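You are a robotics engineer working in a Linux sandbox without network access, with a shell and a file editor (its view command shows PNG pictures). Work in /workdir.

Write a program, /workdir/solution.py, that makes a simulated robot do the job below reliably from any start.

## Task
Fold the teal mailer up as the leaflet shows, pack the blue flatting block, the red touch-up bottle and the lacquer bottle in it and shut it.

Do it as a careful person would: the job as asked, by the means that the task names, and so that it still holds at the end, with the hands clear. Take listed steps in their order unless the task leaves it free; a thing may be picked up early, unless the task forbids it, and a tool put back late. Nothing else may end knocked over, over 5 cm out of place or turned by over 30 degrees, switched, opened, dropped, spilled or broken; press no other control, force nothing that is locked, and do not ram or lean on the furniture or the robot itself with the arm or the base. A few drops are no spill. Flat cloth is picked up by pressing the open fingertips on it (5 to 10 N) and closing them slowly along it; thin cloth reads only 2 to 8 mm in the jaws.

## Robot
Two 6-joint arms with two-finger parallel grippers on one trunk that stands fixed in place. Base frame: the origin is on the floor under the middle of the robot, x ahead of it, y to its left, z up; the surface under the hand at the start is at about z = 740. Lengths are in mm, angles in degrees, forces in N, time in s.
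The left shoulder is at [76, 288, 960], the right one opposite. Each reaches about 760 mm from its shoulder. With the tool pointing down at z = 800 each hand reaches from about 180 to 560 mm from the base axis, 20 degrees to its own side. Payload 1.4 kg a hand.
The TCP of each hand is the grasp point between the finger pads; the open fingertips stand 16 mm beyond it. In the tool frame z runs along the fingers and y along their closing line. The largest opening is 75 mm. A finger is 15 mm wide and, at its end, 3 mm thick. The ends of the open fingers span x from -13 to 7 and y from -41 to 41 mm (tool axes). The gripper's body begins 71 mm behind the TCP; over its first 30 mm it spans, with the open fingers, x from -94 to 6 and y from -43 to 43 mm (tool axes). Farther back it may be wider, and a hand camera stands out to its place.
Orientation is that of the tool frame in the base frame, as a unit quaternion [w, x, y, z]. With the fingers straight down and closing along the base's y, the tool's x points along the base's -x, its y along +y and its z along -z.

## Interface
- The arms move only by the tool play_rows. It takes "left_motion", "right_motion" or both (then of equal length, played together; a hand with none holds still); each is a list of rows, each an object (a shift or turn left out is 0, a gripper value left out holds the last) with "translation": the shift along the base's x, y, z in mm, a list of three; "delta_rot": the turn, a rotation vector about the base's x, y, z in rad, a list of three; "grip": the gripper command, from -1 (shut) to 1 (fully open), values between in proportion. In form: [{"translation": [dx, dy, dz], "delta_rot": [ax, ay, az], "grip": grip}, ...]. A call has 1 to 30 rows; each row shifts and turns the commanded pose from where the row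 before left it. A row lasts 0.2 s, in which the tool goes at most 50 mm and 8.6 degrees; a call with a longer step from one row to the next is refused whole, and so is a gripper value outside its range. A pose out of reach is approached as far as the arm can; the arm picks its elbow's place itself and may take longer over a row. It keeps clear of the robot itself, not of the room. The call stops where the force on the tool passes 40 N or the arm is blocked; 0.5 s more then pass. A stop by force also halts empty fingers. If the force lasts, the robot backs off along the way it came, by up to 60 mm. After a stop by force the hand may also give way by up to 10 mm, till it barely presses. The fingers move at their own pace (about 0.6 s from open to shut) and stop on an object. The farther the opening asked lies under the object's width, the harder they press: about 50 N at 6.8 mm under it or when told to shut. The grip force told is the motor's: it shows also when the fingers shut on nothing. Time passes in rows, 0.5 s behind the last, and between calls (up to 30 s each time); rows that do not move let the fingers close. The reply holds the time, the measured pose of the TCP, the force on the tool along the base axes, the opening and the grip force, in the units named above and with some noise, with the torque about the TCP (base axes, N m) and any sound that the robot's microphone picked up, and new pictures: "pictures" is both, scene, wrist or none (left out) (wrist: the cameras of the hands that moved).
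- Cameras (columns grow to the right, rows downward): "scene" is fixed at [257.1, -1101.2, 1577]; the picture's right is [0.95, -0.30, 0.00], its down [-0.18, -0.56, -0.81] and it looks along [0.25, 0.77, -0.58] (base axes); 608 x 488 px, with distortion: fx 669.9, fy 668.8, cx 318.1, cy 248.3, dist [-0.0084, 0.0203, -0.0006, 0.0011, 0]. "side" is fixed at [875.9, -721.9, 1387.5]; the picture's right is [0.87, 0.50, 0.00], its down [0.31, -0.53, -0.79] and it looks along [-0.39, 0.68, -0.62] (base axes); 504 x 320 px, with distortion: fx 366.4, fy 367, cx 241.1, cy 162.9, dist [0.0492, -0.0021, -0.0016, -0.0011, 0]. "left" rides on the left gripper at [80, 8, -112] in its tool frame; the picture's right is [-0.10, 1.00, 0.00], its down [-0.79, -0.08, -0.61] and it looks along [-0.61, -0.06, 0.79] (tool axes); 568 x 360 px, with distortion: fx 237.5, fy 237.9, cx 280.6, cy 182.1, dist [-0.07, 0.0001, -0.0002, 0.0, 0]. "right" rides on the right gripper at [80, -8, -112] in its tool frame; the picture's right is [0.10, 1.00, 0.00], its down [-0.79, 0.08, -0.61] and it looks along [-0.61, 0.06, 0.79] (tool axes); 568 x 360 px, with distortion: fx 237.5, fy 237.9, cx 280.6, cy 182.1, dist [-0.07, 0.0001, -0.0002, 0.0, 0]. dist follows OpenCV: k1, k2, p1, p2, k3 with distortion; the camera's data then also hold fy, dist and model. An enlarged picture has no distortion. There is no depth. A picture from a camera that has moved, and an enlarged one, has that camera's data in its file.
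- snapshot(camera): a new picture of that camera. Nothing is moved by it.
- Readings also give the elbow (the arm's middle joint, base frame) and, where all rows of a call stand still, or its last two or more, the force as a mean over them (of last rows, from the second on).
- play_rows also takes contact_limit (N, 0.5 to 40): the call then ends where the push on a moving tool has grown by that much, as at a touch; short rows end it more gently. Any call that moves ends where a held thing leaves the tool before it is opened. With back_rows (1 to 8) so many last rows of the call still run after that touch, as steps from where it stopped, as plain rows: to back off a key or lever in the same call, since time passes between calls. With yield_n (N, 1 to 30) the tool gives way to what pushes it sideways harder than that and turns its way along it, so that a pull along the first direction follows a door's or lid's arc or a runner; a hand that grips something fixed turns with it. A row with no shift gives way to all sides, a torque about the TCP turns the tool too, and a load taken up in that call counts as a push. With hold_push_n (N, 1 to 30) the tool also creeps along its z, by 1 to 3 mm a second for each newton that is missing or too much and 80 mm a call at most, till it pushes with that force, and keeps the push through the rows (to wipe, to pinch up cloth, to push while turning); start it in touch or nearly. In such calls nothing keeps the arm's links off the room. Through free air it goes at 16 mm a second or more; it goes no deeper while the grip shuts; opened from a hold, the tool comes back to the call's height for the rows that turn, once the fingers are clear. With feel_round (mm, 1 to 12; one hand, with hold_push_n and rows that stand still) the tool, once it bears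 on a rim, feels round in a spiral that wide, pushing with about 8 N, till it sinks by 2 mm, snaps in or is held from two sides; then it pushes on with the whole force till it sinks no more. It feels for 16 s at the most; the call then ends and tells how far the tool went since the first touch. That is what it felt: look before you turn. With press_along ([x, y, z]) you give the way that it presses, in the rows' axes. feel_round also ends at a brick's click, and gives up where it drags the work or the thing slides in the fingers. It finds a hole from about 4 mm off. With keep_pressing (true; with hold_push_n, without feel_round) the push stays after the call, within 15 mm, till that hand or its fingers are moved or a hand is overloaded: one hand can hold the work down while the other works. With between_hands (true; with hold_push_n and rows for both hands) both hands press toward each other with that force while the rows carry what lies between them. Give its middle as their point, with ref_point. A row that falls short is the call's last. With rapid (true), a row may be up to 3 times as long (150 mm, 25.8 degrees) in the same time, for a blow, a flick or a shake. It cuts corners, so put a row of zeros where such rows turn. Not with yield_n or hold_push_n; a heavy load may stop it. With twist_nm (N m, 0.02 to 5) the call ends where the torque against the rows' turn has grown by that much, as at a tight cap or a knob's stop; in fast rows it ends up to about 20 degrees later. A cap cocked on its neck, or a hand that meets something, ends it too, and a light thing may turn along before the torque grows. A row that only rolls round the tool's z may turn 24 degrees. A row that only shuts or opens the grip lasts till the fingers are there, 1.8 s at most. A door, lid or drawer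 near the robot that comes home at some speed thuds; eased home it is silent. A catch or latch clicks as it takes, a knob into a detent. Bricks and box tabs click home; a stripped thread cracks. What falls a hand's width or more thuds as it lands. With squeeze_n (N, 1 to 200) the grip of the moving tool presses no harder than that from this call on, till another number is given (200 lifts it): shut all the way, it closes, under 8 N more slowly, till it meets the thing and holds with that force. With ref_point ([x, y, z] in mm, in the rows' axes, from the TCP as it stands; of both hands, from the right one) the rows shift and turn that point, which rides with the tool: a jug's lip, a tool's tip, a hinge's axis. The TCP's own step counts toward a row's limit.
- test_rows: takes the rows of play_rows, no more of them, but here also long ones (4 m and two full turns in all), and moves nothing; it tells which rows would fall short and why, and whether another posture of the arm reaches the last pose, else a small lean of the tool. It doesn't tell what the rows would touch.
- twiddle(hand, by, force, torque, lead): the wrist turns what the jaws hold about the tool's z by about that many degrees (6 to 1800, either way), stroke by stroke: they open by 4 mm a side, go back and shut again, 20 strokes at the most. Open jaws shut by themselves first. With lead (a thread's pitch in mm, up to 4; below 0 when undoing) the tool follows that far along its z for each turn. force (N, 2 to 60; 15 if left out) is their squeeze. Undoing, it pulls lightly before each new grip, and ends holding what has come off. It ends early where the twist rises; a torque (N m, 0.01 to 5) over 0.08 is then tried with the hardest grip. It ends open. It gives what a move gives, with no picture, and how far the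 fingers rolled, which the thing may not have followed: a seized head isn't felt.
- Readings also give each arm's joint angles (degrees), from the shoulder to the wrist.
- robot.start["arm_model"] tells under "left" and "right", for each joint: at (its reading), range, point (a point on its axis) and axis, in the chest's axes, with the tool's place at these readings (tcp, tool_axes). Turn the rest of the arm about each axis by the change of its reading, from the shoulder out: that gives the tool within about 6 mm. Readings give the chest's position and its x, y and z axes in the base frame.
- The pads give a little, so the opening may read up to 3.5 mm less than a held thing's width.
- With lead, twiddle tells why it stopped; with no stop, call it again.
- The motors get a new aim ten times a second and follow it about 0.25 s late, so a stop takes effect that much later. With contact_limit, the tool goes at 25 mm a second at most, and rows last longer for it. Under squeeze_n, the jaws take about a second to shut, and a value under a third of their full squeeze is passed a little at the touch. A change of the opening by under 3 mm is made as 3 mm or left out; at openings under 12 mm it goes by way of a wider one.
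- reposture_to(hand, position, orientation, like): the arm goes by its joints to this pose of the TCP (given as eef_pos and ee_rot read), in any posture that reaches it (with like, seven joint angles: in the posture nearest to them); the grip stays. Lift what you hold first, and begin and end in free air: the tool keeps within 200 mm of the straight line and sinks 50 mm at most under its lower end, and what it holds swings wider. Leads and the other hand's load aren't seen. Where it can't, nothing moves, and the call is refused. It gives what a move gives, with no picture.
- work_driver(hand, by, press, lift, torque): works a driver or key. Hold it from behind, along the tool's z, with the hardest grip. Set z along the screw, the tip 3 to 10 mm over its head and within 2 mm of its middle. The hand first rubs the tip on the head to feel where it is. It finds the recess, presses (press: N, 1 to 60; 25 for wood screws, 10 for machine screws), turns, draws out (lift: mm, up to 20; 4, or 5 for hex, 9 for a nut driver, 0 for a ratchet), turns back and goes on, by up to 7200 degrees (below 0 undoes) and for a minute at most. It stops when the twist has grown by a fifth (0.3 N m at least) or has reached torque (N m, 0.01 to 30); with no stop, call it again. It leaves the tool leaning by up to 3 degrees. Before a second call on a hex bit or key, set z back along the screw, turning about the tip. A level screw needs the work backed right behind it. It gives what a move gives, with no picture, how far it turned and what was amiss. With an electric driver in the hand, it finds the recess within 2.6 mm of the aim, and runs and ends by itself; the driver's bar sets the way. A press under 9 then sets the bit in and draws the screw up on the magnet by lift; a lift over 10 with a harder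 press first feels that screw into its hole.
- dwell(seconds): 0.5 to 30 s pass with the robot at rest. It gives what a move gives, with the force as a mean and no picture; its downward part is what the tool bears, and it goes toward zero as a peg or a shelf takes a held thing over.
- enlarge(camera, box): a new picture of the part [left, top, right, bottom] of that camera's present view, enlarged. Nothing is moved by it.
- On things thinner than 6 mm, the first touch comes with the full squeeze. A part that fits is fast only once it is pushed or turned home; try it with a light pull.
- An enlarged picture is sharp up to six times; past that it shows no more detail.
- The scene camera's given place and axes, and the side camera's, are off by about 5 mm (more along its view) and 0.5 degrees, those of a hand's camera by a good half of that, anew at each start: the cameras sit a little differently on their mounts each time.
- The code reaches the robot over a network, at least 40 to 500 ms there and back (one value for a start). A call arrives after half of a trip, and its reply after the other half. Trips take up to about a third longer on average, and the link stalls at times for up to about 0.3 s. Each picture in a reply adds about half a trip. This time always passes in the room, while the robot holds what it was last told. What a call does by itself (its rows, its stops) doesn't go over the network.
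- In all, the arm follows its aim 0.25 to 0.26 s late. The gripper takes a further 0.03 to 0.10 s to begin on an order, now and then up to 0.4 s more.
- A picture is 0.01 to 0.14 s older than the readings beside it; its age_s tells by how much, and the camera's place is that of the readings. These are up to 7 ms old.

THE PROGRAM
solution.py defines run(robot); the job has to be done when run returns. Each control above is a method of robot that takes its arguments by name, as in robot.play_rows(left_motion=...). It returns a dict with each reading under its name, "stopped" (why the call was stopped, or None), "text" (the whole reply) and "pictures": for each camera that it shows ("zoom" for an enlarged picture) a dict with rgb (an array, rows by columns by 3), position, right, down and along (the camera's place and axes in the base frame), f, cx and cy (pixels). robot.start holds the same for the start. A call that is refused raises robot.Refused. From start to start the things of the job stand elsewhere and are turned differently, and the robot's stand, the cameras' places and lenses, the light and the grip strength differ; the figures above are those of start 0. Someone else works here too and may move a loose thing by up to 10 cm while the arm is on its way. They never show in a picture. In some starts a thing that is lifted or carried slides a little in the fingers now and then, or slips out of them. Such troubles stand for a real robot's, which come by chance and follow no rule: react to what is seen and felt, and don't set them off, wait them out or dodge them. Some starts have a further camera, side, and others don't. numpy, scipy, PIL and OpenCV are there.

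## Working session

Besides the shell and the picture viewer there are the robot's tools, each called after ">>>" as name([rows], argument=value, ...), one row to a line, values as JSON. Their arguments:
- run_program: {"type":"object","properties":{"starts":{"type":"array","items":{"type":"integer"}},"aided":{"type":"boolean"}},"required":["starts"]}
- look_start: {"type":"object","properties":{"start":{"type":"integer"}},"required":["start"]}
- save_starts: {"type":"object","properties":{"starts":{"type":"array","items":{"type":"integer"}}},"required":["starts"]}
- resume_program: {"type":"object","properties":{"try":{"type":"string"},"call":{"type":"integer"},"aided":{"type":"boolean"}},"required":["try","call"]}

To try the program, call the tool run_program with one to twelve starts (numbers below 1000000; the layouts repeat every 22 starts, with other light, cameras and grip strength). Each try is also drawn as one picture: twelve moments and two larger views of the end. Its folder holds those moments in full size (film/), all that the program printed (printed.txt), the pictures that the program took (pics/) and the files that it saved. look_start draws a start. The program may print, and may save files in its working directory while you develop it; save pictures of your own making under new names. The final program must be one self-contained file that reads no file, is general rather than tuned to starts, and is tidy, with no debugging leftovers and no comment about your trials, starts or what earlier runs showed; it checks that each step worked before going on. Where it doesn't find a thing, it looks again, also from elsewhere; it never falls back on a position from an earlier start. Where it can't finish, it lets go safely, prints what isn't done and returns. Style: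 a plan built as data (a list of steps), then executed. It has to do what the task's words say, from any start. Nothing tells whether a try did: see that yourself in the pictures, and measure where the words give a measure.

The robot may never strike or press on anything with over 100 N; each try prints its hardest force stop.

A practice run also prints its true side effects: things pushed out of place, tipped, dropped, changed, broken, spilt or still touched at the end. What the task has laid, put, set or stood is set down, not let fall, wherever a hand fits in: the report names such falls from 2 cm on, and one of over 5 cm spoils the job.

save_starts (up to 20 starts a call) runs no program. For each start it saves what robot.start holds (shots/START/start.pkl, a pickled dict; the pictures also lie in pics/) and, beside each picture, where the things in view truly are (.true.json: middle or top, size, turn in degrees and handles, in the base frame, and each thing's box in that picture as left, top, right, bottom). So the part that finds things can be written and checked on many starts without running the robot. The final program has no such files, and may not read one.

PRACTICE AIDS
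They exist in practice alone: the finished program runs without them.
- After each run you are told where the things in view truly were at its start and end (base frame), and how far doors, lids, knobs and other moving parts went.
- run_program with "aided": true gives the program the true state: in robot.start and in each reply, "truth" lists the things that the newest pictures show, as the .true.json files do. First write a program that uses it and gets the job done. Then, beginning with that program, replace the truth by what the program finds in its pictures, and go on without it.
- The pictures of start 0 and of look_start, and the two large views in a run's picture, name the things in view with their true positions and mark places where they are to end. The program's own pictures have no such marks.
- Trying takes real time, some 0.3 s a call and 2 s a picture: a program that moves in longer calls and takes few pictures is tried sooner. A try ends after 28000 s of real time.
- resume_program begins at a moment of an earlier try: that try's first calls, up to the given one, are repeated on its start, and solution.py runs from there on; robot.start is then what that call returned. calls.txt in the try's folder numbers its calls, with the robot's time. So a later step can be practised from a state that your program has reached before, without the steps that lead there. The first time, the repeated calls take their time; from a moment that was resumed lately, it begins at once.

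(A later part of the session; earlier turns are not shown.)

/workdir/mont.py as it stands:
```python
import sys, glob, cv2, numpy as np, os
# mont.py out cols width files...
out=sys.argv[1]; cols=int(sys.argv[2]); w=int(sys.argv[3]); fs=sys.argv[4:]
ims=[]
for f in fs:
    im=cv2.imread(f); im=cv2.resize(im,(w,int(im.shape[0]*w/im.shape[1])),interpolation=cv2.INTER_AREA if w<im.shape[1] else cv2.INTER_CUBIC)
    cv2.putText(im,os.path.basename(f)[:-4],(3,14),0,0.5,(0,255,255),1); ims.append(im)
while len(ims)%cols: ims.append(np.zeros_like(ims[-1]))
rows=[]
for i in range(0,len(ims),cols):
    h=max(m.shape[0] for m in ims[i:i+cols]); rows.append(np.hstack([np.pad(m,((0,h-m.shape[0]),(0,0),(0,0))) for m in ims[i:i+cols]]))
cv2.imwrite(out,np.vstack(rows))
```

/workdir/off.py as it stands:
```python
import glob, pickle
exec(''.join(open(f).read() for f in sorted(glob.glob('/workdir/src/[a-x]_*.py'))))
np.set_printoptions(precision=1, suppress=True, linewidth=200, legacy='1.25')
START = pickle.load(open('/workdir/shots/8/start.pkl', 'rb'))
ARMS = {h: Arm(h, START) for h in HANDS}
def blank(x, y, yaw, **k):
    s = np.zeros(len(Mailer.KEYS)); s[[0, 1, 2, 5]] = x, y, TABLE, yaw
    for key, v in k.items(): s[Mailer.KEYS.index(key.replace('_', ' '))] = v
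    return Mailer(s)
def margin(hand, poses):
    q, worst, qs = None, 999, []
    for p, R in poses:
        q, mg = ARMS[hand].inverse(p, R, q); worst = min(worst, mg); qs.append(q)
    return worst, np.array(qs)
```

View /workdir/m.jpg

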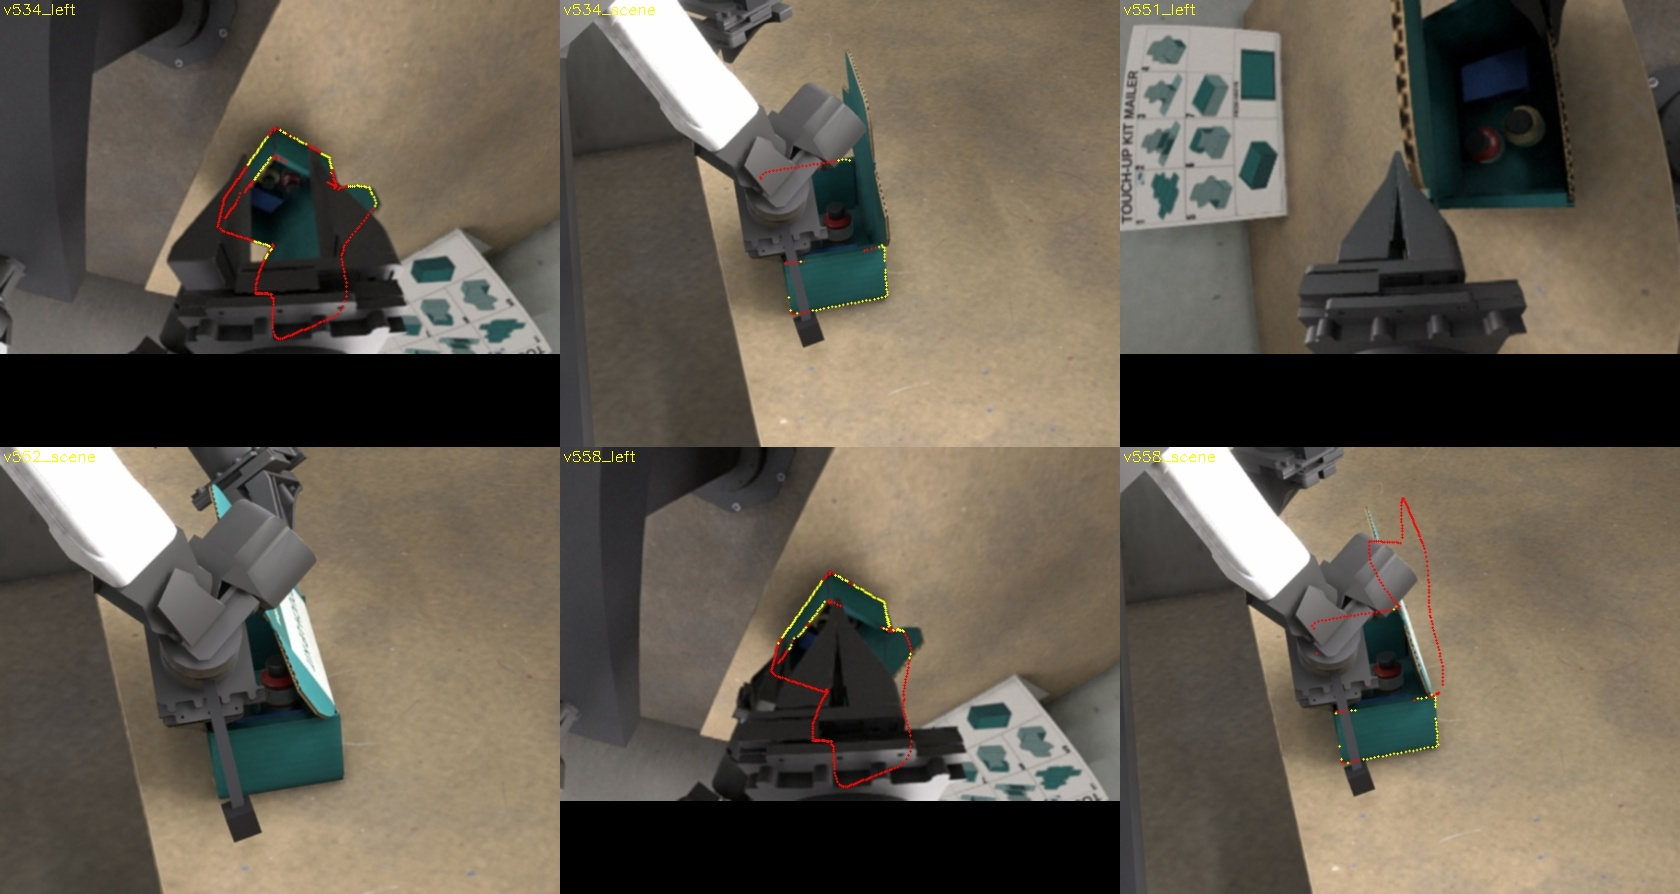

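```bash
cd /workdir; for s in 3 14 6; do echo "--- $s"; grep -A200 "== step 16" runs/070_start$s/log.txt | grep -v "! moved" | cut -c1-330 | sed -E "s/ (LFE|LBE|LO|LT|LI|RFE|RBE|RO|RT|RI)=(8[5-9]|9[0-5])\b//g; s/740. +-?0. +-?0. //" ; done
```

```text
--- 3
== step 16 fold the left wing in call 469
-- hold_front [right] 469
pinch 2.2
look 477 [0.33 0.48] [399.7 -3.4 -91.1] front=88 back=88 lid=2 | true [396.0, -4.0, 742.0] y-91.0 t1 back=89 front=90
-- fold_wing [left] 477
[-40. 28.9 118.1] [-40.1 26.2 116. ]
peek 489 [395.0, -4.0, 741.0] y-91.0 t0 front=89 LW=146 lid=-3
look 495 [0.41 0.60] [400.6 -4.2 -90.8] front=87 back=88 LW=86 | true [395.0, -5.0, 742.0] y-91.0 t0 back=90 front=89
== step 17 fold the right wing in call 495
-- hold_front [left] 495
look 502 [0.50 0.34 0.60] [400.2 -4.9 -90.7] front=87 back=88 LW=86 | true [395.0, -6.0, 741.0] y-91.0 t0 LW=86
pinch 2.2
-- fold_wing [right] 506
[ 39.1 27.4 116.7] [ 40.1 26.2 116. ]
peek 519 [394.0, -6.0, 741.0] y-91.0 t0 front=90 lid=-3 RW=152
look 525 [0.40 0.74] [399.9 -4.3 -90.5] front=89 back=88 LW=86 RW=92 | true [394.0, -5.0, 741.0] y-91.0 t0 back=89 front=90 LW=86
== step 18 fold the tuck flap in call 525
-- let_go [] 525
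look 532 [0.23 0.51 0.69] [400.3 -4.5 -90.4] front=88 back=88 LW=86 RW=92 | true [394.0, -5.0, 741.0] y-91.0 t0 LW=85 RW=90
-- fold_tuck [] 532
pinch 2.2
[ -7.2 19.6 162.6] [-1.4 0.2 5.1]
peek 540 [396.0, -7.0, 741.0] y-90.0 t0 back=90 front=90 LW=85 lid=6 RW=90 tuck=78
look 547 [0.25 0.80] [401.2 -4.9 -89.5] front=88 back=88 lid=5 tuck=44 LW=86 RW=92 | true [396.0, -6.0, 741.0] y-90.0 t0 front=90 LW=85 lid=2 RW=90 tuck=45
== step 19 shut the lid call 547
-- back_up [] 547
[-8.3 51. 29.6]
look 553 [0.26 0.41] [401.4 -5. -89.6] front=88 back=88 lid=5 tuck=44 LW=86 RW=92 | true [396.0, -6.0, 741.0] y-90.0 t0 back=90 front=90 LW=85 lid=2
-- shut_lid [] 553
lag [-0.2 0.5 -0.7] 37.1
peek 557 [396.0, -6.0, 741.0] y-90.0 t0 back=90 front=90 LW=85 lid=3 tuck=47
lag [-0.2 -0.2 -4.7] 48.2
peek 559 [396.0, -6.0, 741.0] y-90.0 t0 back=90 front=90 LW=85 lid=5 tuck=62
lag [ 0.6 -0.7 -3.9] 48.2
peek 561 [396.0, -6.0, 741.0] y-90.0 t0 back=91 front=90 LW=85 lid=11 RW=90 tuck=91
lag [ 0.8 2.6 -0.2] 48.2
peek 563 [396.0, -6.0, 741.0] y-90.0 t0 back=91 front=90 LW=85 lid=24 RW=90 tuck=109
lag [ 3.1 -9.6 -5.5] 45.4
peek 565 [396.0, -6.0, 741.0] y-90.0 t0 back=91 front=90 LW=85 lid=24 RW=90 tuck=127
lag [ 4.6 -8.9 -6.1] 45.7
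peek 567 [396.0, -6.0, 742.0] y-90.0 t0 back=91 front=90 LW=88 lid=35 RW=90 tuck=131
# 568 stopped in row 4 (right hand): the held thing left the tool; the commanded pose is now the measured one
lag [ 6.1 -10.7 -13.6] 42.8
peek 569 [396.0, -4.0, 741.0] y-91.0 t0 back=91 front=90 LW=88 lid=40 RW=90 tuck=133
lag [4. 2.7 2.8] 40.7
peek 571 [395.0, -4.0, 741.0] y-91.0 t0 back=91 front=90 LW=89 lid=71 RW=90 tuck=114
lag [ 2.5 -0.6 6. ] 50.4
peek 573 [394.0, -5.0, 741.0] y-91.0 t0 back=91 front=89 LW=89 lid=81 RW=90 tuck=98
lag [-3.1 2.8 3.8] 61.9
peek 575 [389.0, -10.0, 741.0] y-91.0 t0 back=91 front=89 LW=89 lid=86 RW=90 tuck=93
lag [-2.3 1.7 2. ] 64.8
peek 577 [390.0, -10.0, 741.0] y-91.0 t0 back=91 front=89 LW=89 lid=92 tuck=88
look 587 [0.63 0.49 0.47] [395.4 -9.1 -90.4] front=88 back=88 lid=96 tuck=90 LW=90 RW=90 | true [390.0, -10.0, 741.0] y-91.0 t0 LW=89 RW=90
peek 588 [390.0, -10.0, 741.0] y-91.0 t0 LW=89 RW=90
== end 20 call 589
--- 14
== step 16 fold the left wing in call 516
-- hold_front [right] 516
pinch 2.2
-- fold_wing [left] 520
[-39.3 27.9 118.9] [-40.1 26.2 116. ]
peek 532 [436.0, -11.0, 741.0] y-88.0 t0 front=90 LW=144 lid=-3
look 538 [0.38 0.60] [430.1 -17.3 -88.1] front=89 back=88 LW=89 | true [436.0, -11.0, 741.0] y-88.0 t0 back=89 front=90
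== step 17 fold the right wing in call 538
-- hold_front [left] 538
look 545 [0.47 0.35 0.68] [430. -17.2 -88.2] front=89 back=88 LW=117 | true [436.0, -11.0, 741.0] y-88.0 t0 LW=85
pinch 2.2
look 554 [0.31 0.62] [417. -19.7 -89.1] front=88 back=88 LW=117 | true [425.0, -13.0, 742.0] y-88.0 t1 back=89 front=90 LW=85
-- fold_wing [right] 554
[ 39.8 28.4 118.1] [ 40.1 26.2 116. ]
peek 567 [424.0, -14.0, 741.0] y-89.0 t0 front=89 lid=-4 RW=154
look 573 [0.48 0.61] [418. -19.5 -89.1] front=88 back=88 LW=117 RW=91 | true [424.0, -13.0, 742.0] y-89.0 t0 back=89 front=89 LW=85
== step 18 fold the tuck flap in call 573
-- let_go [] 573
look 580 [0.19 0.56 0.61] [417.7 -19.7 -89.1] front=88 back=88 LW=117 RW=91 | true [424.0, -13.0, 741.0] y-89.0 t0 LW=85 RW=91
-- fold_tuck [] 580
pinch 2.0
[ -7.1 21. 164. ] [-0.8 -0.3 5.9]
peek 588 [426.0, -14.0, 743.0] y-87.0 t1 back=90 front=89 LW=85 lid=5 RW=91 tuck=81
look 595 [0.24 0.70] [420.7 -20.2 -87.7] front=88 back=88 lid=2 tuck=47 LW=117 RW=91 | true [426.0, -14.0, 741.0] y-87.0 t0 front=89 LW=85 RW=91 tuck=47
== step 19 shut the lid call 595
-- back_up [] 595
[-9.7 51. 30.3]
look 602 [0.25 0.58] [420.6 -20.1 -87.8] front=88 back=88 lid=2 tuck=48 LW=117 RW=91 | true [426.0, -14.0, 741.0] y-87.0 t0 back=90 front=89 LW=85
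-- shut_lid [] 602
lag [0.3 1.4 0.9] 33.0
peek 608 [426.0, -14.0, 741.0] y-87.0 t0 back=90 front=90 LW=85 lid=2 tuck=50
lag [ 1.1 -2.4 -5.8] 46.9
peek 610 [426.0, -14.0, 741.0] y-87.0 t0 back=90 front=90 LW=85 lid=5 tuck=61
lag [ 1.2 0.2 -6.1] 46.9
peek 612 [426.0, -14.0, 741.0] y-87.0 t0 back=91 front=90 LW=85 lid=12 RW=91 tuck=88
lag [1.3 4.3 1.1] 47.1
peek 614 [426.0, -14.0, 741.0] y-87.0 t0 back=91 front=90 LW=85 lid=23 RW=91 tuck=112
lag [ 3.8 -9.6 -4.8] 47.3
peek 616 [426.0, -14.0, 741.0] y-87.0 t0 back=91 front=90 LW=85 lid=22 RW=91 tuck=129
lag [ 4.3 -10.5 -9. ] 54.2
peek 618 [424.0, -14.0, 741.0] y-88.0 t0 back=91 front=90 LW=86 lid=27 RW=91 tuck=116
lag [ 4.2 -8.9 -12.4] 54.1
peek 620 [424.0, -14.0, 742.0] y-88.0 t0 back=91 front=90 LW=87 lid=32 RW=91 tuck=116
lag [ 4.8 -15.7 -19.9] 54.1
peek 622 [424.0, -14.0, 741.0] y-88.0 t0 back=91 front=90 LW=86 lid=29 RW=91 tuck=116
# 623 stopped in row 4 (right hand): the held thing left the tool; the commanded pose is now the measured one
lag [ 13.1 -30.3 -17.4] 49.6
peek 624 [412.0, -7.0, 741.0] y-88.0 t0 back=91 front=90 LW=85 lid=15 RW=91 tuck=125
lag [ 11.8 -16.1 -15. ] 62.1
peek 626 [399.0, -9.0, 741.0] y-87.0 t0 back=91 front=90 LW=85 lid=11 RW=91 tuck=88
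lag [ 11.6 -18.1 -20. ] 65.1
peek 628 [399.0, -9.0, 742.0] y-87.0 t0 back=91 front=90 LW=85 lid=10 RW=91 tuck=88
look 638 [0.48 0.59 0.42] [ 354.7 -108.9 -118.3] front=88 back=88 lid=15 tuck=89 LW=90 RW=91 | true [361.0, -103.0, 741.0] y-117.0 t0 back=90 front=90 LW=85 lid=10 RW=91 tuck=66
peek 639 [361.0, -103.0, 741.0] y-117.0 t0 back=90 front=90 LW=85 lid=10 RW=91 tuck=66
FAILED 639 [check] Trouble('the lid stands at 15 degrees') 
look 653 [0.37 0.61 0.42] [ 354.6 -108.7 -118.8] front=88 back=87 lid=14 tuck=88 LW=89 RW=91 | true [361.0, -103.0, 741.0] y-117.0 t0 LW=85 RW=91 tuck=66
-- back_up [] 653
# 654 left hand out of reach, approached as far as the arm can: row 12 (row 12: joint 4 at its end (1 is at the shoulder); short by 32.0 mm and 1.0 degrees)
[-110.2 24.3 64.9]
look 660 [0.63 0.41] [ 355.1 -108.4 -118. ] front=88 back=88 lid=14 tuck=87 LW=89 RW=91 | true [361.0, -103.0, 741.0] y-117.0 t0 back=90 front=90 LW=85 lid=10 RW=91
-- shut_lid [] 660
lag [ 0.6 1.3 -4. ] 63.1
peek 665 [361.0, -103.0, 741.0] y-117.0 t0 back=90 LW=85 lid=12 RW=91 tuck=83
lag [0.1 1.6 4.3] 47.1
peek 667 [362.0, -103.0, 741.0] y-117.0 t0 back=90 LW=85 lid=12 RW=91 tuck=70
lag [ 0.3 -1.2 -2.2] 47.1
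peek 669 [362.0, -103.0, 741.0] y-117.0 t0 back=90 LW=85 lid=18 RW=91 tuck=87
lag [ 1.5 0.7 -1.9] 47.1
peek 671 [363.0, -103.0, 741.0] y-117.0 t0 back=90 front=90 LW=85 lid=24 RW=91 tuck=109
lag [ 3.6 -6.2 -4.3] 46.9
peek 673 [362.0, -103.0, 741.0] y-117.0 t0 back=91 front=90 LW=86 lid=26 RW=91 tuck=125
lag [ 3.8 -5.1 -7.5] 46.4
peek 675 [362.0, -103.0, 741.0] y-117.0 t0 back=91 front=90 LW=88 lid=38 RW=91 tuck=127
# 676 stopped in row 4 (right hand): the held thing left the tool; the commanded pose is now the measured one
lag [ 5.7 -7.9 -11.6] 44.2
peek 677 [364.0, -102.0, 741.0] y-117.0 t0 back=91 front=90 LW=88 lid=45 RW=91 tuck=131
lag [5.1 3.8 5.7] 40.1
peek 679 [364.0, -102.0, 741.0] y-117.0 t0 back=91 front=89 LW=89 lid=76 RW=91 tuck=115
lag [ 3.3 -1.5 3.6] 50.8
peek 681 [360.0, -102.0, 741.0] y-116.0 t0 back=91 front=88 LW=89 lid=80 RW=91 tuck=98
lag [ 1.5 -0.7 2.6] 62.2
peek 683 [359.0, -102.0, 742.0] y-116.0 t2 back=91 front=89 LW=89 lid=87 RW=91 tuck=92
lag [ 1. -0.7 -0. ] 65.5
peek 685 [359.0, -102.0, 742.0] y-116.0 t2 back=91 front=89 LW=89 lid=91 tuck=88
# 690 left hand out of reach, approached as far as the arm can: row 3 (row 3: the arm can't take that pose from this posture; short by 14.0 mm and 1.0 degrees)
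look 696 [0.68 0.53 0.59] [ 352.2 -108.6 -117.4] front=88 back=88 lid=88 tuck=90 LW=90 RW=90 | true [359.0, -102.0, 741.0] y-116.0 t0 LW=89 RW=91
peek 697 [359.0, -102.0, 741.0] y-116.0 t0 LW=89 RW=91
== end 20 call 698
--- 6
== step 16 fold the left wing in call 497
-- hold_front [right] 497
pinch 2.2
-- fold_wing [left] 501
[-40.4 26.9 116.7] [-40.1 26.2 116. ]
peek 514 [415.0, -9.0, 741.0] y-97.0 t0 front=90 LW=144 lid=-3
look 520 [0.38 0.48] [413. -7.1 -96.7] front=89 back=88 LW=83 | true [416.0, -9.0, 741.0] y-97.0 t0 back=89 front=90
== step 17 fold the right wing in call 520
-- hold_front [left] 520
look 527 [0.47 0.37 0.43] [413.2 -6.9 -96.8] front=89 back=89 LW=83 | true [416.0, -8.0, 741.0] y-97.0 t0 LW=84
pinch 2.2
-- fold_wing [right] 532
[ 39.6 28.9 116.3] [ 40.1 26.2 116. ]
peek 544 [414.0, -7.0, 741.0] y-97.0 t0 front=91 lid=-3 RW=153
look 550 [0.41 0.59] [412.7 -5.2 -96.5] front=89 back=89 LW=83 RW=93 | true [415.0, -7.0, 741.0] y-97.0 t0 back=89 front=91 LW=84
== step 18 fold the tuck flap in call 550
-- let_go [] 550
look 557 [0.18 0.46 0.41] [412.5 -5.6 -96.9] front=89 back=89 LW=83 RW=93 | true [415.0, -7.0, 741.0] y-97.0 t0 LW=84 RW=91
-- fold_tuck [] 557
pinch 2.0
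[ -8.1 21.7 162.2] [-2.1 -0.2 6.3]
peek 564 [417.0, -8.0, 742.0] y-96.0 t1 back=90 front=91 LW=84 lid=5 RW=91 tuck=81
look 571 [0.30 0.91] [414.6 -5.1 -96.4] front=89 back=89 lid=2 tuck=46 LW=83 RW=93 | true [417.0, -7.0, 741.0] y-97.0 t0 front=90 LW=84 RW=91 tuck=47
== step 19 shut the lid call 571
-- back_up [] 571
[-9.8 46.6 20.6]
look 578 [0.30 0.51] [411.4 -4.8 -96.4] front=89 back=89 lid=2 tuck=46 LW=83 RW=93 | true [413.0, -7.0, 741.0] y-96.0 t0 back=90 front=90 LW=84
-- shut_lid [] 578
lag [ 0.8 -0.1 2.1] 30.1
peek 584 [413.0, -7.0, 741.0] y-96.0 t0 back=90 front=90 LW=84 tuck=49
lag [ 1.1 -3. -6.1] 47.0
peek 586 [413.0, -7.0, 741.0] y-96.0 t0 back=90 front=90 LW=84 lid=5 tuck=59
lag [ 1.3 0.8 -6. ] 47.0
peek 588 [413.0, -7.0, 741.0] y-96.0 t0 back=91 front=90 LW=84 lid=13 RW=91 tuck=88
lag [1.4 2.6 1.4] 47.0
peek 590 [413.0, -7.0, 741.0] y-96.0 t0 back=91 front=90 LW=84 lid=22 RW=91 tuck=114
lag [ 3.5 -9.4 -5. ] 47.2
peek 592 [413.0, -7.0, 741.0] y-96.0 t0 back=91 front=90 LW=84 lid=22 RW=91 tuck=128
lag [ 4.6 -8.7 -9.7] 46.6
peek 594 [412.0, -7.0, 741.0] y-97.0 t0 back=91 front=90 LW=87 lid=31 RW=91 tuck=131
# 595 stopped in row 4 (right hand): the held thing left the tool; the commanded pose is now the measured one
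lag [ 7. -10.8 -17.4] 42.5
peek 596 [413.0, -5.0, 742.0] y-97.0 t0 back=91 front=90 LW=88 lid=37 RW=91 tuck=134
# 597 stopped in row 4 (right hand): the held thing left the tool; the commanded pose is now the measured one
lag [ 9.3 0.8 -1.4] 40.5
peek 598 [414.0, -3.0, 741.0] y-99.0 t0 back=91 front=90 LW=89 lid=69 RW=91 tuck=116
lag [ 0.7 -0.6 4.4] 51.1
peek 600 [413.0, -7.0, 741.0] y-98.0 t0 back=91 front=90 LW=89 lid=81 RW=91 tuck=98
lag [-4. -0.5 3.5] 61.4
peek 602 [411.0, -11.0, 741.0] y-98.0 t0 back=91 front=89 LW=89 lid=87 RW=91 tuck=93
lag [-2.6 -0.8 -0.2] 64.4
peek 604 [411.0, -11.0, 741.0] y-98.0 t0 back=91 front=89 LW=89 lid=90 RW=91 tuck=90
look 614 [0.65 0.47 0.51] [408.4 -9.5 -97.9] front=89 back=89 lid=100 tuck=90 LW=90 RW=90 | true [411.0, -11.0, 741.0] y-98.0 t0 LW=89 RW=91
peek 615 [411.0, -11.0, 741.0] y-98.0 t0 LW=89 RW=91
FAILED 615 [check] Trouble('the lid stands at 100 degrees') 
look 629 [0.28 0.79 0.40] [408.8 -9.7 -98. ] front=87 back=107 lid=102 tuck=90 LW=90 RW=90 | true [411.0, -11.0, 741.0] y-98.0 t0 LW=89 RW=91
-- back_up [] 629
[-9.6 49.6 29.4]
look 636 [0.75 0.27] [409.1 -9.2 -97.8] front=87 back=107 lid=102 tuck=90 LW=90 RW=90 | true [411.0, -11.0, 741.0] y-98.0 t0 back=91 front=89 LW=89 lid=92 tuck=88
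-- shut_lid [] 636
# 637 stopped in row 10 (right hand): the force on the tool passed its limit at 40 N (the readings are from after the stop); the commanded pose is now the measured one
lag [-22.4 7.1 -53.7] 74.2
peek 642 [419.0, 33.0, 741.0] y-67.0 t0 back=91 front=89 lid=92 RW=91 tuck=88
lag [10.8 -3.7 30.7] 47.5
peek 644 [415.0, 39.0, 741.0] y-69.0 t0 back=91 front=89 lid=92 RW=91 tuck=88
lag [ 2.8 -2.1 8.2] 47.5
peek 646 [415.0, 39.0, 741.0] y-69.0 t0 back=91 front=89 lid=91 RW=91 tuck=88
lag [ 0.5 -0.8 -1.1] 47.5
peek 648 [415.0, 39.0, 741.0] y-69.0 t0 back=91 front=89 lid=91 RW=91 tuck=88
lag [0.6 0.5 0.4] 47.5
peek 650 [415.0, 39.0, 741.0] y-69.0 t0 back=91 front=89 lid=91 RW=91 tuck=88
lag [-0. -0.4 -0.2] 47.5
peek 652 [414.0, 39.0, 741.0] y-69.0 t0 back=91 front=89 lid=91 RW=91 tuck=88
lag [ 0.4 -0.9 -3.5] 44.5
peek 654 [414.0, 39.0, 741.0] y-69.0 t0 back=91 front=89 lid=91 RW=91 tuck=88
lag [-0.4 -0.4 0.1] 41.6
peek 656 [414.0, 39.0, 741.0] y-69.0 t0 back=91 front=89 lid=91 RW=91 tuck=88
lag [1.2 1.6 0.2] 50.6
peek 658 [414.0, 39.0, 741.0] y-69.0 t0 back=91 front=89 lid=91 RW=91 tuck=88
lag [ 0.9 -0.4 -0.4] 61.6
peek 660 [414.0, 39.0, 741.0] y-69.0 t0 back=91 front=89 lid=91 RW=91 tuck=88
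lag [ 0. 0.3 -0.9] 64.4
peek 662 [414.0, 39.0, 741.0] y-69.0 t0 back=91 front=89 lid=91 RW=91 tuck=88
look 672 [0.54 0.44 0.53] [411.2 39.6 -69.5] front=87 back=107 lid=112 tuck=90 LW=90 RW=90 | true [414.0, 39.0, 741.0] y-70.0 t0 back=91 front=89 LW=89 lid=92 tuck=88
peek 673 [414.0, 39.0, 741.0] y-70.0 t0 back=91 front=89 LW=89 lid=92 tuck=88
FAILED 673 [check] Trouble('the lid stands at 112 degrees') 
look 687 [0.31 0.50 0.49] [410.9 39.8 -69.3] front=86 back=104 lid=111 tuck=90 LW=90 RW=90 | true [414.0, 39.0, 741.0] y-70.0 t0 LW=89 RW=91
-- back_up [] 687
[-11.8 49.2 27.5]
look 693 [0.49 0.33] [411.3 40. -69.6] front=87 back=104 lid=111 tuck=90 LW=90 RW=90 | true [414.0, 39.0, 741.0] y-70.0 t0 back=91 front=89 LW=89 lid=92 tuck=88
-- shut_lid [] 693
lag [-33.3 -0.3 -66.4] 74.3
peek 699 [396.0, 69.0, 741.0] y-31.0 t0 back=91 front=90 lid=92 RW=91 tuck=88
lag [ 6.8 -3. 29.4] 47.0
peek 701 [383.0, 61.0, 741.0] y-31.0 t0 back=91 front=90 lid=91 RW=91 tuck=89
lag [2.7 0.7 3.2] 47.0
peek 703 [383.0, 61.0, 741.0] y-31.0 t0 back=91 front=90 lid=91 RW=91 tuck=89
lag [3.4 0.8 3.5] 47.0
peek 705 [383.0, 60.0, 741.0] y-31.0 t0 back=91 front=90 lid=91 RW=91 tuck=89
lag [ 2.6 1.2 -0.4] 47.0
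peek 707 [383.0, 60.0, 741.0] y-31.0 t0 back=91 front=90 lid=91 RW=91 tuck=89
lag [-0.3 1.1 0.4] 47.0
peek 709 [383.0, 60.0, 741.0] y-31.0 t0 back=91 front=90 lid=91 RW=91 tuck=89
lag [-0.2 -0.1 -1.6] 43.9
peek 711 [383.0, 60.0, 741.0] y-31.0 t0 back=91 front=90 lid=91 RW=91 tuck=89
lag [-0. -0.5 -3.8] 41.0
peek 713 [383.0, 60.0, 741.0] y-31.0 t0 back=91 front=90 lid=91 RW=91 tuck=89
lag [-0.3 -0.9 -0.9] 50.9
peek 715 [383.0, 60.0, 741.0] y-31.0 t0 back=91 front=90 lid=91 RW=91 tuck=89
lag [ 1.6 1.3 -0.3] 61.9
peek 717 [383.0, 60.0, 741.0] y-31.0 t0 back=91 front=90 lid=91 RW=91 tuck=89
lag [-0.8 -1.4 -3.2] 65.0
peek 719 [383.0, 60.0, 741.0] y-31.0 t0 back=91 front=90 lid=91 RW=91 tuck=89
look 728 [0.48 0.52 0.58] [380.1 60. -31.4] front=86 back=104 lid=96 tuck=90 LW=90 RW=90 | true [382.0, 59.0, 741.0] y-32.0 t0 back=91 front=89 LW=89 lid=92 tuck=88
peek 729 [382.0, 59.0, 741.0] y-32.0 t0 back=91 front=89 LW=89 lid=92 tuck=88
== end 20 call 730
```

```bash
cd /workdir; grep -A32 "== step 10" runs/070_start9/log.txt | grep -v "! moved" | cut -c1-330 | sed -E "s/ (RO|RT|RI|RFE|RBE)=(8[5-9]|9[0-5])\b//g; s/740. +-?0. +-?0. //" ; ls runs/070_start9/v4[0-3]*; python mont.py m.jpg 3 560 runs/070_start9/v399* runs/070_start9/v4[0-3]*
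```

```text
== step 10 press the right side wall home call 380
-- let_go [] 380
look 387 [0.57 0.36 0.61] [ 424.7 -40.3 -102.8] front=89 back=88 lid=2 LFE=89 LBE=84 | true [425.0, -50.0, 741.0] y-103.0 t0 front=89 LFE=90 RI=102 RT=78
-- seat_side [right] 387
[77.2 -5.5 67.2] [-1.8 -2.7 24.1]
peek 393 [425.0, -50.0, 741.0] y-103.0 t0 back=89 front=89 LFE=90
look 400 [0.49 0.44 0.58] [ 425.2 -40.5 -102.5] front=89 back=88 lid=2 LFE=89 LBE=84 | true [425.0, -50.0, 741.0] y-103.0 t0 LBE=83 LFE=90
== step 11 fold the left side wall up and lock it call 400
-- hold_front [right] 400
pinch 2.2
look 409 [0.43 0.66] [398.8 -11.3 -93.3] front=90 back=88 lid=2 LFE=89 LBE=84 | true [399.0, -21.0, 742.0] y-93.0 t0 back=89 front=90 LBE=83 LFE=90
-- right_back [left] 409
-- close_side [left] 409
[-56.6 31.2 70.8] 35.7
peek 421 [403.0, -28.0, 741.0] y-97.0 t0 front=90 LBE=90 LFE=90 LI=8 LO=90 LT=12
[-70.9 31.9 73.7] 7.0
peek 423 [403.0, -28.0, 741.0] y-97.0 t0 front=90 LBE=90 LFE=90 LI=7 LO=90 LT=14
sq 10 [-73. 31.5 75. ] 2.6 14.3 [0.9 2.9 4.8]
 8 [-72.6 30. 72.7] 2.6 [ 0.3 2.5 13.5]
 16 [-73.8 26.2 70.2] 2.6 [ 5.4 -0.9 17.8]
 24 [-74. 23.6 68.4] 2.6 [ 6.2 0.1 22.8]
 32 [-74.3 20.9 63.9] 2.6 [ 8.4 -1. 27.2]
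peek 431 [403.0, -28.0, 742.0] y-96.0 t1 front=90 LBE=90 LFE=90 LI=2 LO=90 LT=8
sq 16 [-73.3 31.1 75. ] 2.6 25.1 [0.4 1.3 4.8]
 8 [-72.8 29.8 73. ] 2.4 [ 0.8 1.2 15.1]
 16 [-73.6 26.2 69.9] 2.6 [ 5.3 -0.9 17.8]
 24 [-74. 23.6 68.9] 2.6 [ 5.4 -0.6 22.1]
 32 [-74. 21.5 65.7] 2.6 [11.5 -0.4 24.5]
peek 440 [403.0, -28.0, 742.0] y-96.0 t0 front=90 LBE=90 LFE=90 LI=3 LO=90 LT=8
sq 22 [-73.7 31. 75. ] 2.4 24.2 [0.1 1.8 4.3]
 8 [-73.4 29.4 73. ] 2.4 [ 1.3 1.1 13.9]
 16 [-74.6 25.7 69.8] 2.4 [ 5.2 -0.7 19.2]
 24 [-74.6 23.5 68.3] 2.4 [ 6.8 -1.8 23.3]
runs/070_start9/v400_left.jpg
runs/070_start9/v400_right.jpg
runs/070_start9/v400_scene.jpg
runs/070_start9/v409_left.jpg
runs/070_start9/v409_scene.jpg
runs/070_start9/v421_right.jpg
runs/070_start9/v423_right.jpg
runs/070_start9/v431_right.jpg[ WARN:0@0.007] global loadsave.cpp:275 findDecoder imread_('runs/070_start9/v399*'): can't open/read file: check file path/integrity
Traceback (most recent call last):
  File "/workdir/mont.py", line 6, in <module>
    im=cv2.imread(f); im=cv2.resize(im,(w,int(im.shape[0]*w/im.shape[1])),interpolation=cv2.INTER_AREA if w<im.shape[1] else cv2.INTER_CUBIC)
                                              ^^^^^^^^
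AttributeError: 'NoneType' object has no attribute 'shape'
```

View /workdir/m.jpg

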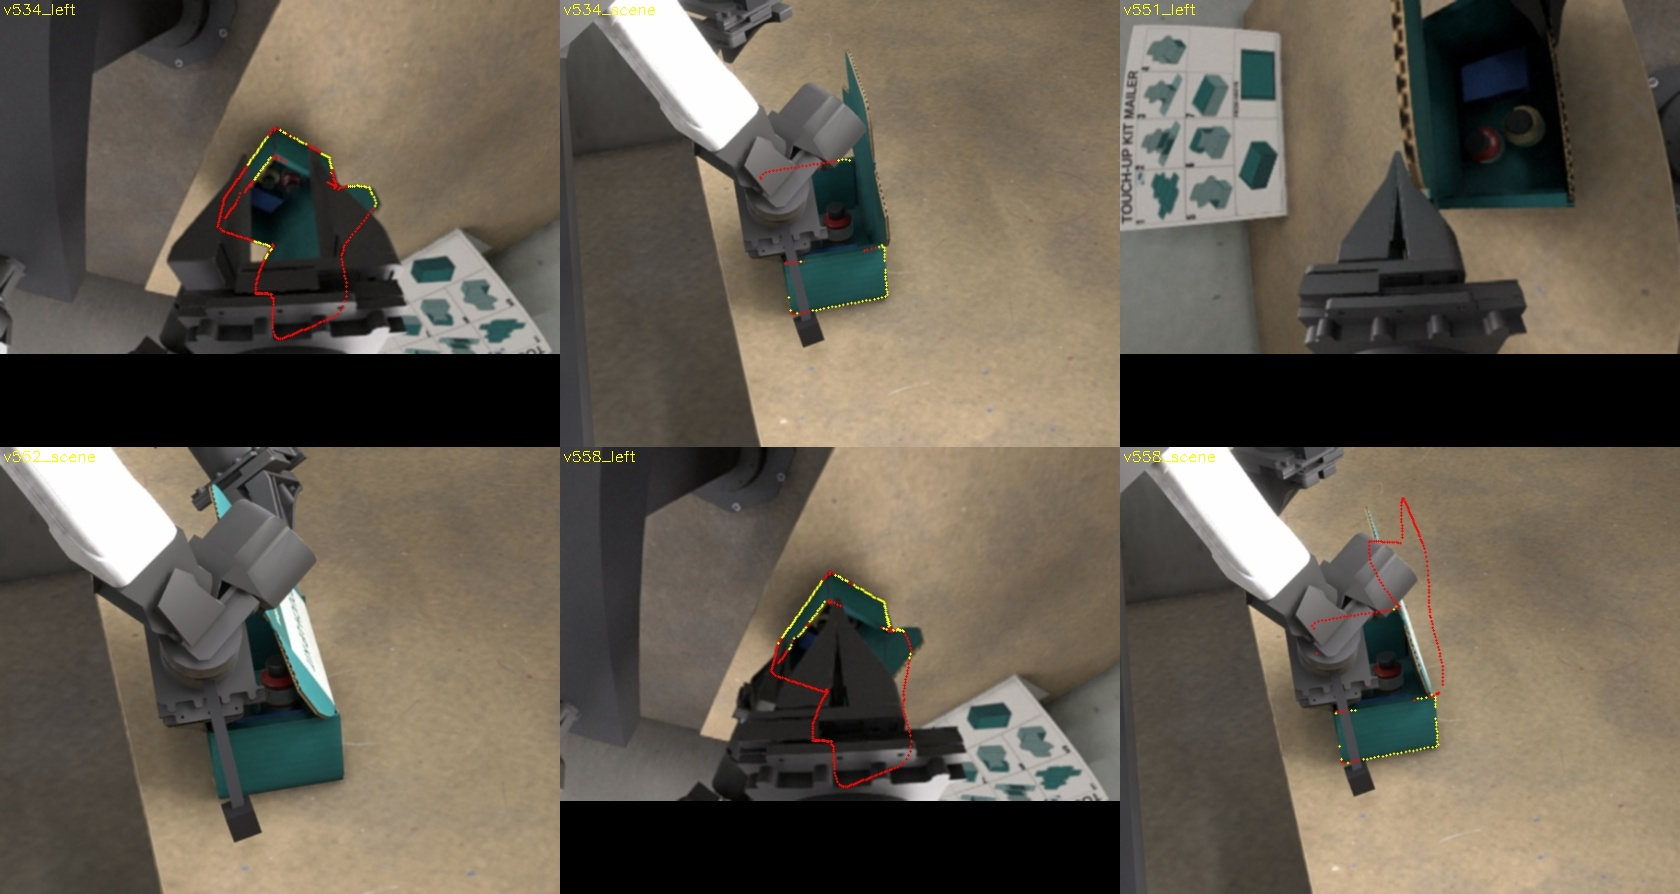

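```bash
cd /workdir; python mont.py m.jpg 2 560 runs/070_start9/v409* runs/070_start9/v42*; for s in 0 3 14 6; do echo "-- $s";  grep -A3 "\-- close_side" runs/070_start$s/log.txt | grep -v "! moved" | cut -c1-200 ; done
```

```text
-- 0
-- close_side [right] 373
[64. 1.4 22.6] 34.5
peek 382 [411.0, -7.0, 741.0] y-97.0 t0 back=86 front=90 LBE=92 LFE=89 RBE=90 RFE=90 RI=54 RO=90 RT=98
[75.6 -1.6 23.2] 10.1
--
-- close_side [left] 423
[-64.1 1.9 24.8] 37.1
peek 433 [419.0, -18.0, 741.0] y-101.0 t0 front=90 LBE=90 LFE=89 LI=51 LO=90 LT=98 RBE=89 RFE=89 RI=89 RO=90 RT=90
[-78. -3.2 25.9] 10.7
-- 3
-- close_side [right] 315
[72.3 -2.3 20.8] 36.0
peek 324 [396.0, -9.0, 741.0] y-97.0 t0 back=86 front=90 LBE=82 LFE=88 RBE=90 RFE=89 RI=56 RO=89 RT=98
[83.5 -2.8 23.3] 11.5
--
-- close_side [left] 365
[-63.8 0.6 22.5] 37.1
peek 374 [397.0, -12.0, 741.0] y-96.0 t0 back=89 front=90 LBE=90 LFE=90 LI=52 LO=90 LT=99 RFE=89 RI=85 RO=90 RT=94
[-78.8 -0.1 23.6] 10.4
-- 14
-- close_side [right] 349
[68.5 0.2 22.4] 34.7
peek 359 [420.0, -12.0, 741.0] y-90.0 t0 back=82 front=90 LBE=83 LFE=88 RBE=94 RFE=90 RI=66 RO=90 RT=89
[80.6 -1.7 23.8] 11.1
--
-- close_side [left] 408
[-64.5 1.4 24. ] 34.2
peek 418 [425.0, -15.0, 741.0] y-89.0 t0 back=89 front=90 LBE=90 LFE=90 LI=52 LO=90 LT=99 RFE=89 RI=85 RO=90 RT=94
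[-77.5 -0.4 25.7] 9.9
-- 6
-- close_side [right] 345
[69.4 -1.8 20.3] 35.5
peek 354 [397.0, -8.0, 741.0] y-93.0 t0 back=84 front=91 LBE=86 LFE=88 RBE=93 RFE=90 RI=61 RO=90 RT=92
[82.2 -2.3 21.9] 11.3
--
-- close_side [left] 395
[-64.9 2.1 24. ] 34.9
peek 404 [402.0, -14.0, 741.0] y-93.0 t0 back=89 front=90 LBE=90 LFE=90 LI=51 LO=90 LT=99 RFE=89 RI=85 RO=90 RT=94
[-77.9 0.8 25.3] 10.3
```

View /workdir/m.jpg

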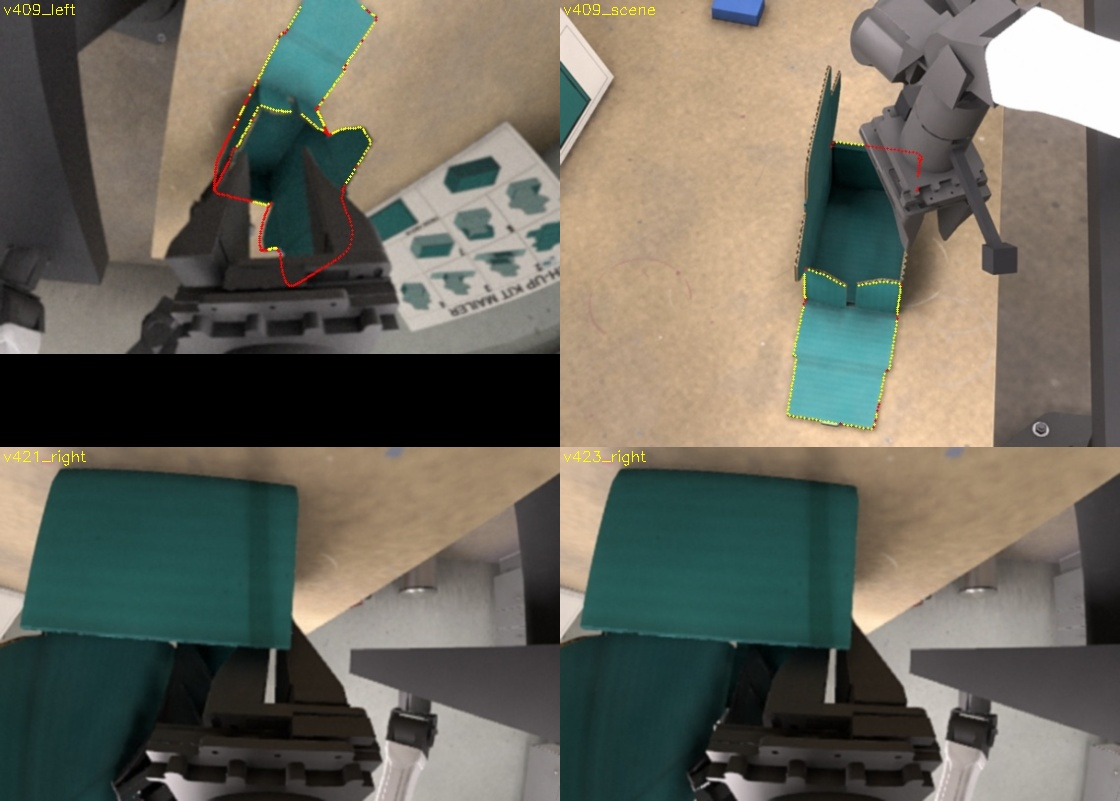

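```bash
cd /workdir; ls runs/070_start9/ | grep -v "^[vik][0-9]" | grep -v "^ck"; sed -n 410,422p runs/070_start9/calls.txt | cut -c1-300; ls runs/070_start9/film; cat dry.py | head -80
```

```text
calls.txt
film
film.png
log.txt
pics
printed.txt
solution.py
410 688.7 s play_rows
411 690.3 s play_rows
412 691.5 s play_rows
413 692.7 s play_rows
414 693.9 s play_rows
415 694.7 s play_rows
416 698.1 s play_rows
417 699.5 s play_rows
418 702.8 s play_rows
419 709.4 s play_rows
420 710.4 s play_rows
421 710.4 s snapshot
422 712.6 s play_rows
00_0s.png
01_34s.png
02_78s.png
03_114s.png
04_164s.png
05_221s.png
06_355s.png
07_507s.png
08_631s.png
09_740s.png
10_919s.png
11_1027s.png
"""offline dry run: from dry import *; rig=fake(blank(...)); step(rig) -> prints reach margin + clearances per move"""
exec(open('/workdir/off.py').read())
import traceback, sys
from scipy.spatial import cKDTree
def note(*a): pass
def peek(*a, **k): pass
def _box(lo, hi, d=7):
    g = np.stack(np.meshgrid(*[np.linspace(a, b, max(2, int(abs(b - a) / d) + 2)) for a, b in zip(lo, hi)]), -1).reshape(-1, 3)
    return g[np.any(np.isclose(g, lo) | np.isclose(g, hi), 1)]
def _cyl(r, z0, z1): return np.array([(-44 + r * cos(a), r * sin(a), z) for a in range(0, 360, 15) for z in np.arange(z0, z1, -8)])
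def cloud(hand, gap):
    tip, fin = [], []
    for z in np.arange(16, -72, -3.):
        s = (16 - z) / 87; x0 = -9 - 85 * (0.6 * s + 0.4 * s * s); t = 3 + 22 * s
        for x in np.linspace(x0, 6, int((6 - x0) / 5) + 2):
            for y in (gap / 2, gap / 2 + t):
                (tip if z > 0 else fin).extend([(x, y, z), (x, -y, z)])
    cy = 8 * OUTWARD[hand]
    return {'tip': np.array(tip), 'fin': np.array(fin), 'rail': _box((-94, -43, -101), (6, 43, -71)), 'body': np.vstack([_cyl(30, -101, -198), _box((-94, -14, -128), (-72, 14, -101))]),
            'cam': np.vstack([_box((-14, cy - 7, -130), (70, cy + 7, -112)), _box((64, cy - 14, -130), (94, cy + 14, -98))])}
def panel_dist(frames, name, P):
    R, p = frames[name]; L = (P - p) @ R; a = PANELS[name][3]; b = np.roll(a, -1, 0)
    t = np.clip((((L[:, None, :2] - a) * (b - a)).sum(2)) / ((b - a) ** 2).sum(1), 0, 1)
    e = np.linalg.norm(L[:, None, :2] - a - t[..., None] * (b - a), axis=2).min(1); ins = inside(a, L[:, :2])
    return np.hypot(np.where(ins, 0, e), L[:, 2] - 1.5).min() - 1.5
def ab(n): return ''.join(w[0] for w in n.split()).upper() if ' ' in n else n
def _tube(c, ax, r, a, b):
    e1 = unit(np.cross(ax, [.3, .5, .81])); e2 = np.cross(ax, e1)
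    return np.array([c + ax * t + rr * (e1 * cos(k) + e2 * sin(k)) for k in range(0, 360, 20) for t, rr in [(t, r) for t in np.linspace(a, b, int(abs(b - a) / 10) + 2)] + [(t, f * r) for t in (a, b) for f in (.3, .65)]])
def wrist(hand, pose):
    arm = ARMS[hand]; q = arm.inverse(*pose)[0]; p, R, pts, ax = arm.forward(q); c4 = p + R @ vec(-44, 0, -166.3); c3 = pts[3] + ax[3] * ((c4 - pts[3]) @ ax[3]); c2 = pts[2] + ax[2] * ((c4 - pts[2]) @ ax[2])
    _, _, p0, a0 = arm.forward(arm.q0); sg = np.sign(a0[4] @ (arm.tcp - arm.base))
    return {'lump': _tube(c4, sg * ax[4], 34, 30, 96), 'pitch': np.vstack([_tube(c3, ax[3], 32, -37, 37), _tube(c3, unit(c2 - c3), 36, 30, 200)])}
def world(hand, pose, gap): return {k: c @ pose[1].T + pose[0] for k, c in cloud(hand, gap).items()} | wrist(hand, pose)
def clear(hand, pose, gap, m, within=10, other=None):
    out = {}; fr = m.frames(); W = world(hand, pose, gap)
    for part, P in W.items():
        for name in NAMES:
            c = fr[name][0][:, :2] @ PANELS[name][3].mean(0) + fr[name][1]; near = P[np.linalg.norm(P - c, axis=1) < 115]
            if len(near):
                d = panel_dist(fr, name, near)
                if d < (within if part != 'tip' else 2): out[part + ':' + ab(name)] = d
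        if part != 'tip' and P[:, 2].min() - TABLE < within: out[part + ':table'] = P[:, 2].min() - TABLE
        d = np.maximum(P[:, 0] - 163, P[:, 2] - 850).min()
        if d < 15: out[part + ':stand'] = d
    if other is not None:
        T = cKDTree(other)
        for part, P in W.items():
            d = T.query(P)[0].min()
            if d < 45: out[part + ':HAND'] = d
    return out
class Fake(Rig):
    def __init__(s, m):
        s.arms = {h: Arm(h, START) for h in HANDS}; s.known = Estimate(s.arms); s.known.x[60:] = m.state; s.stopped = None; s.edge = 250; s.shares = [1]; s.quiet = False
        for h in HANDS: s.set(h, rest_pose(h))
    def set(s, h, pose, gap=None):
        a = s.arms[h]; q, mg = a.inverse(*pose, a.q)
        if mg < -80: q2, mg2 = a.inverse(*pose); q, mg = (q2, mg2 - 0) if mg2 > 0 else (q, mg)
        a.q = a.aim_q = q; a.aim = a.command = pose; a.read_p, a.read_R = pose
        if gap is not None: a.gap = max(gap, 2.1)
        return mg
    def play(s, paths, gaps=None, pushes=None, **k):
        where = [f for f in traceback.extract_stack() if f.name not in ('play', 'move', 'shift', 'grip', 'bear', '<module>')]
        src = '>'.join(f.name for f in where[-2:]); n = max(map(len, paths.values()))
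        res = {h: [99, {}] for h in paths}
        for i in range(n):
            for h, path in paths.items():
                g = (gaps or {}).get(h); k = i * len(path) // n; g = g if g is None or np.isscalar(g) else g[k]
                res[h][0] = min(res[h][0], s.set(h, path[k], g))
                if not s.quiet and (i % 2 == 0 or i == n - 1):
                    o = s.arms[OTHER[h]]; O = np.vstack(list(world(o.name, o.aim, o.gap).values()))
                    for key, d in clear(h, path[k], s.arms[h].gap, s.mailer, other=O).items(): res[h][1][key] = min(d, res[h][1].get(key, 99))
        for h, (mg, c) in res.items():
            if not s.quiet and (c or mg < 10 or VERBOSE): print('%-24s %s mg%3.0f tip%s' % (src, h[0], mg, s.mailer.local(s.arms[h].tip()).round()), ' '.join('%s=%.0f' % kv for kv in c.items()))
        return True
    def recover(s, h): pass
    def wait(s, t): pass
    def look(s, *a, **k): return []
VERBOSE = False
def fake(m): return Fake(m)
```

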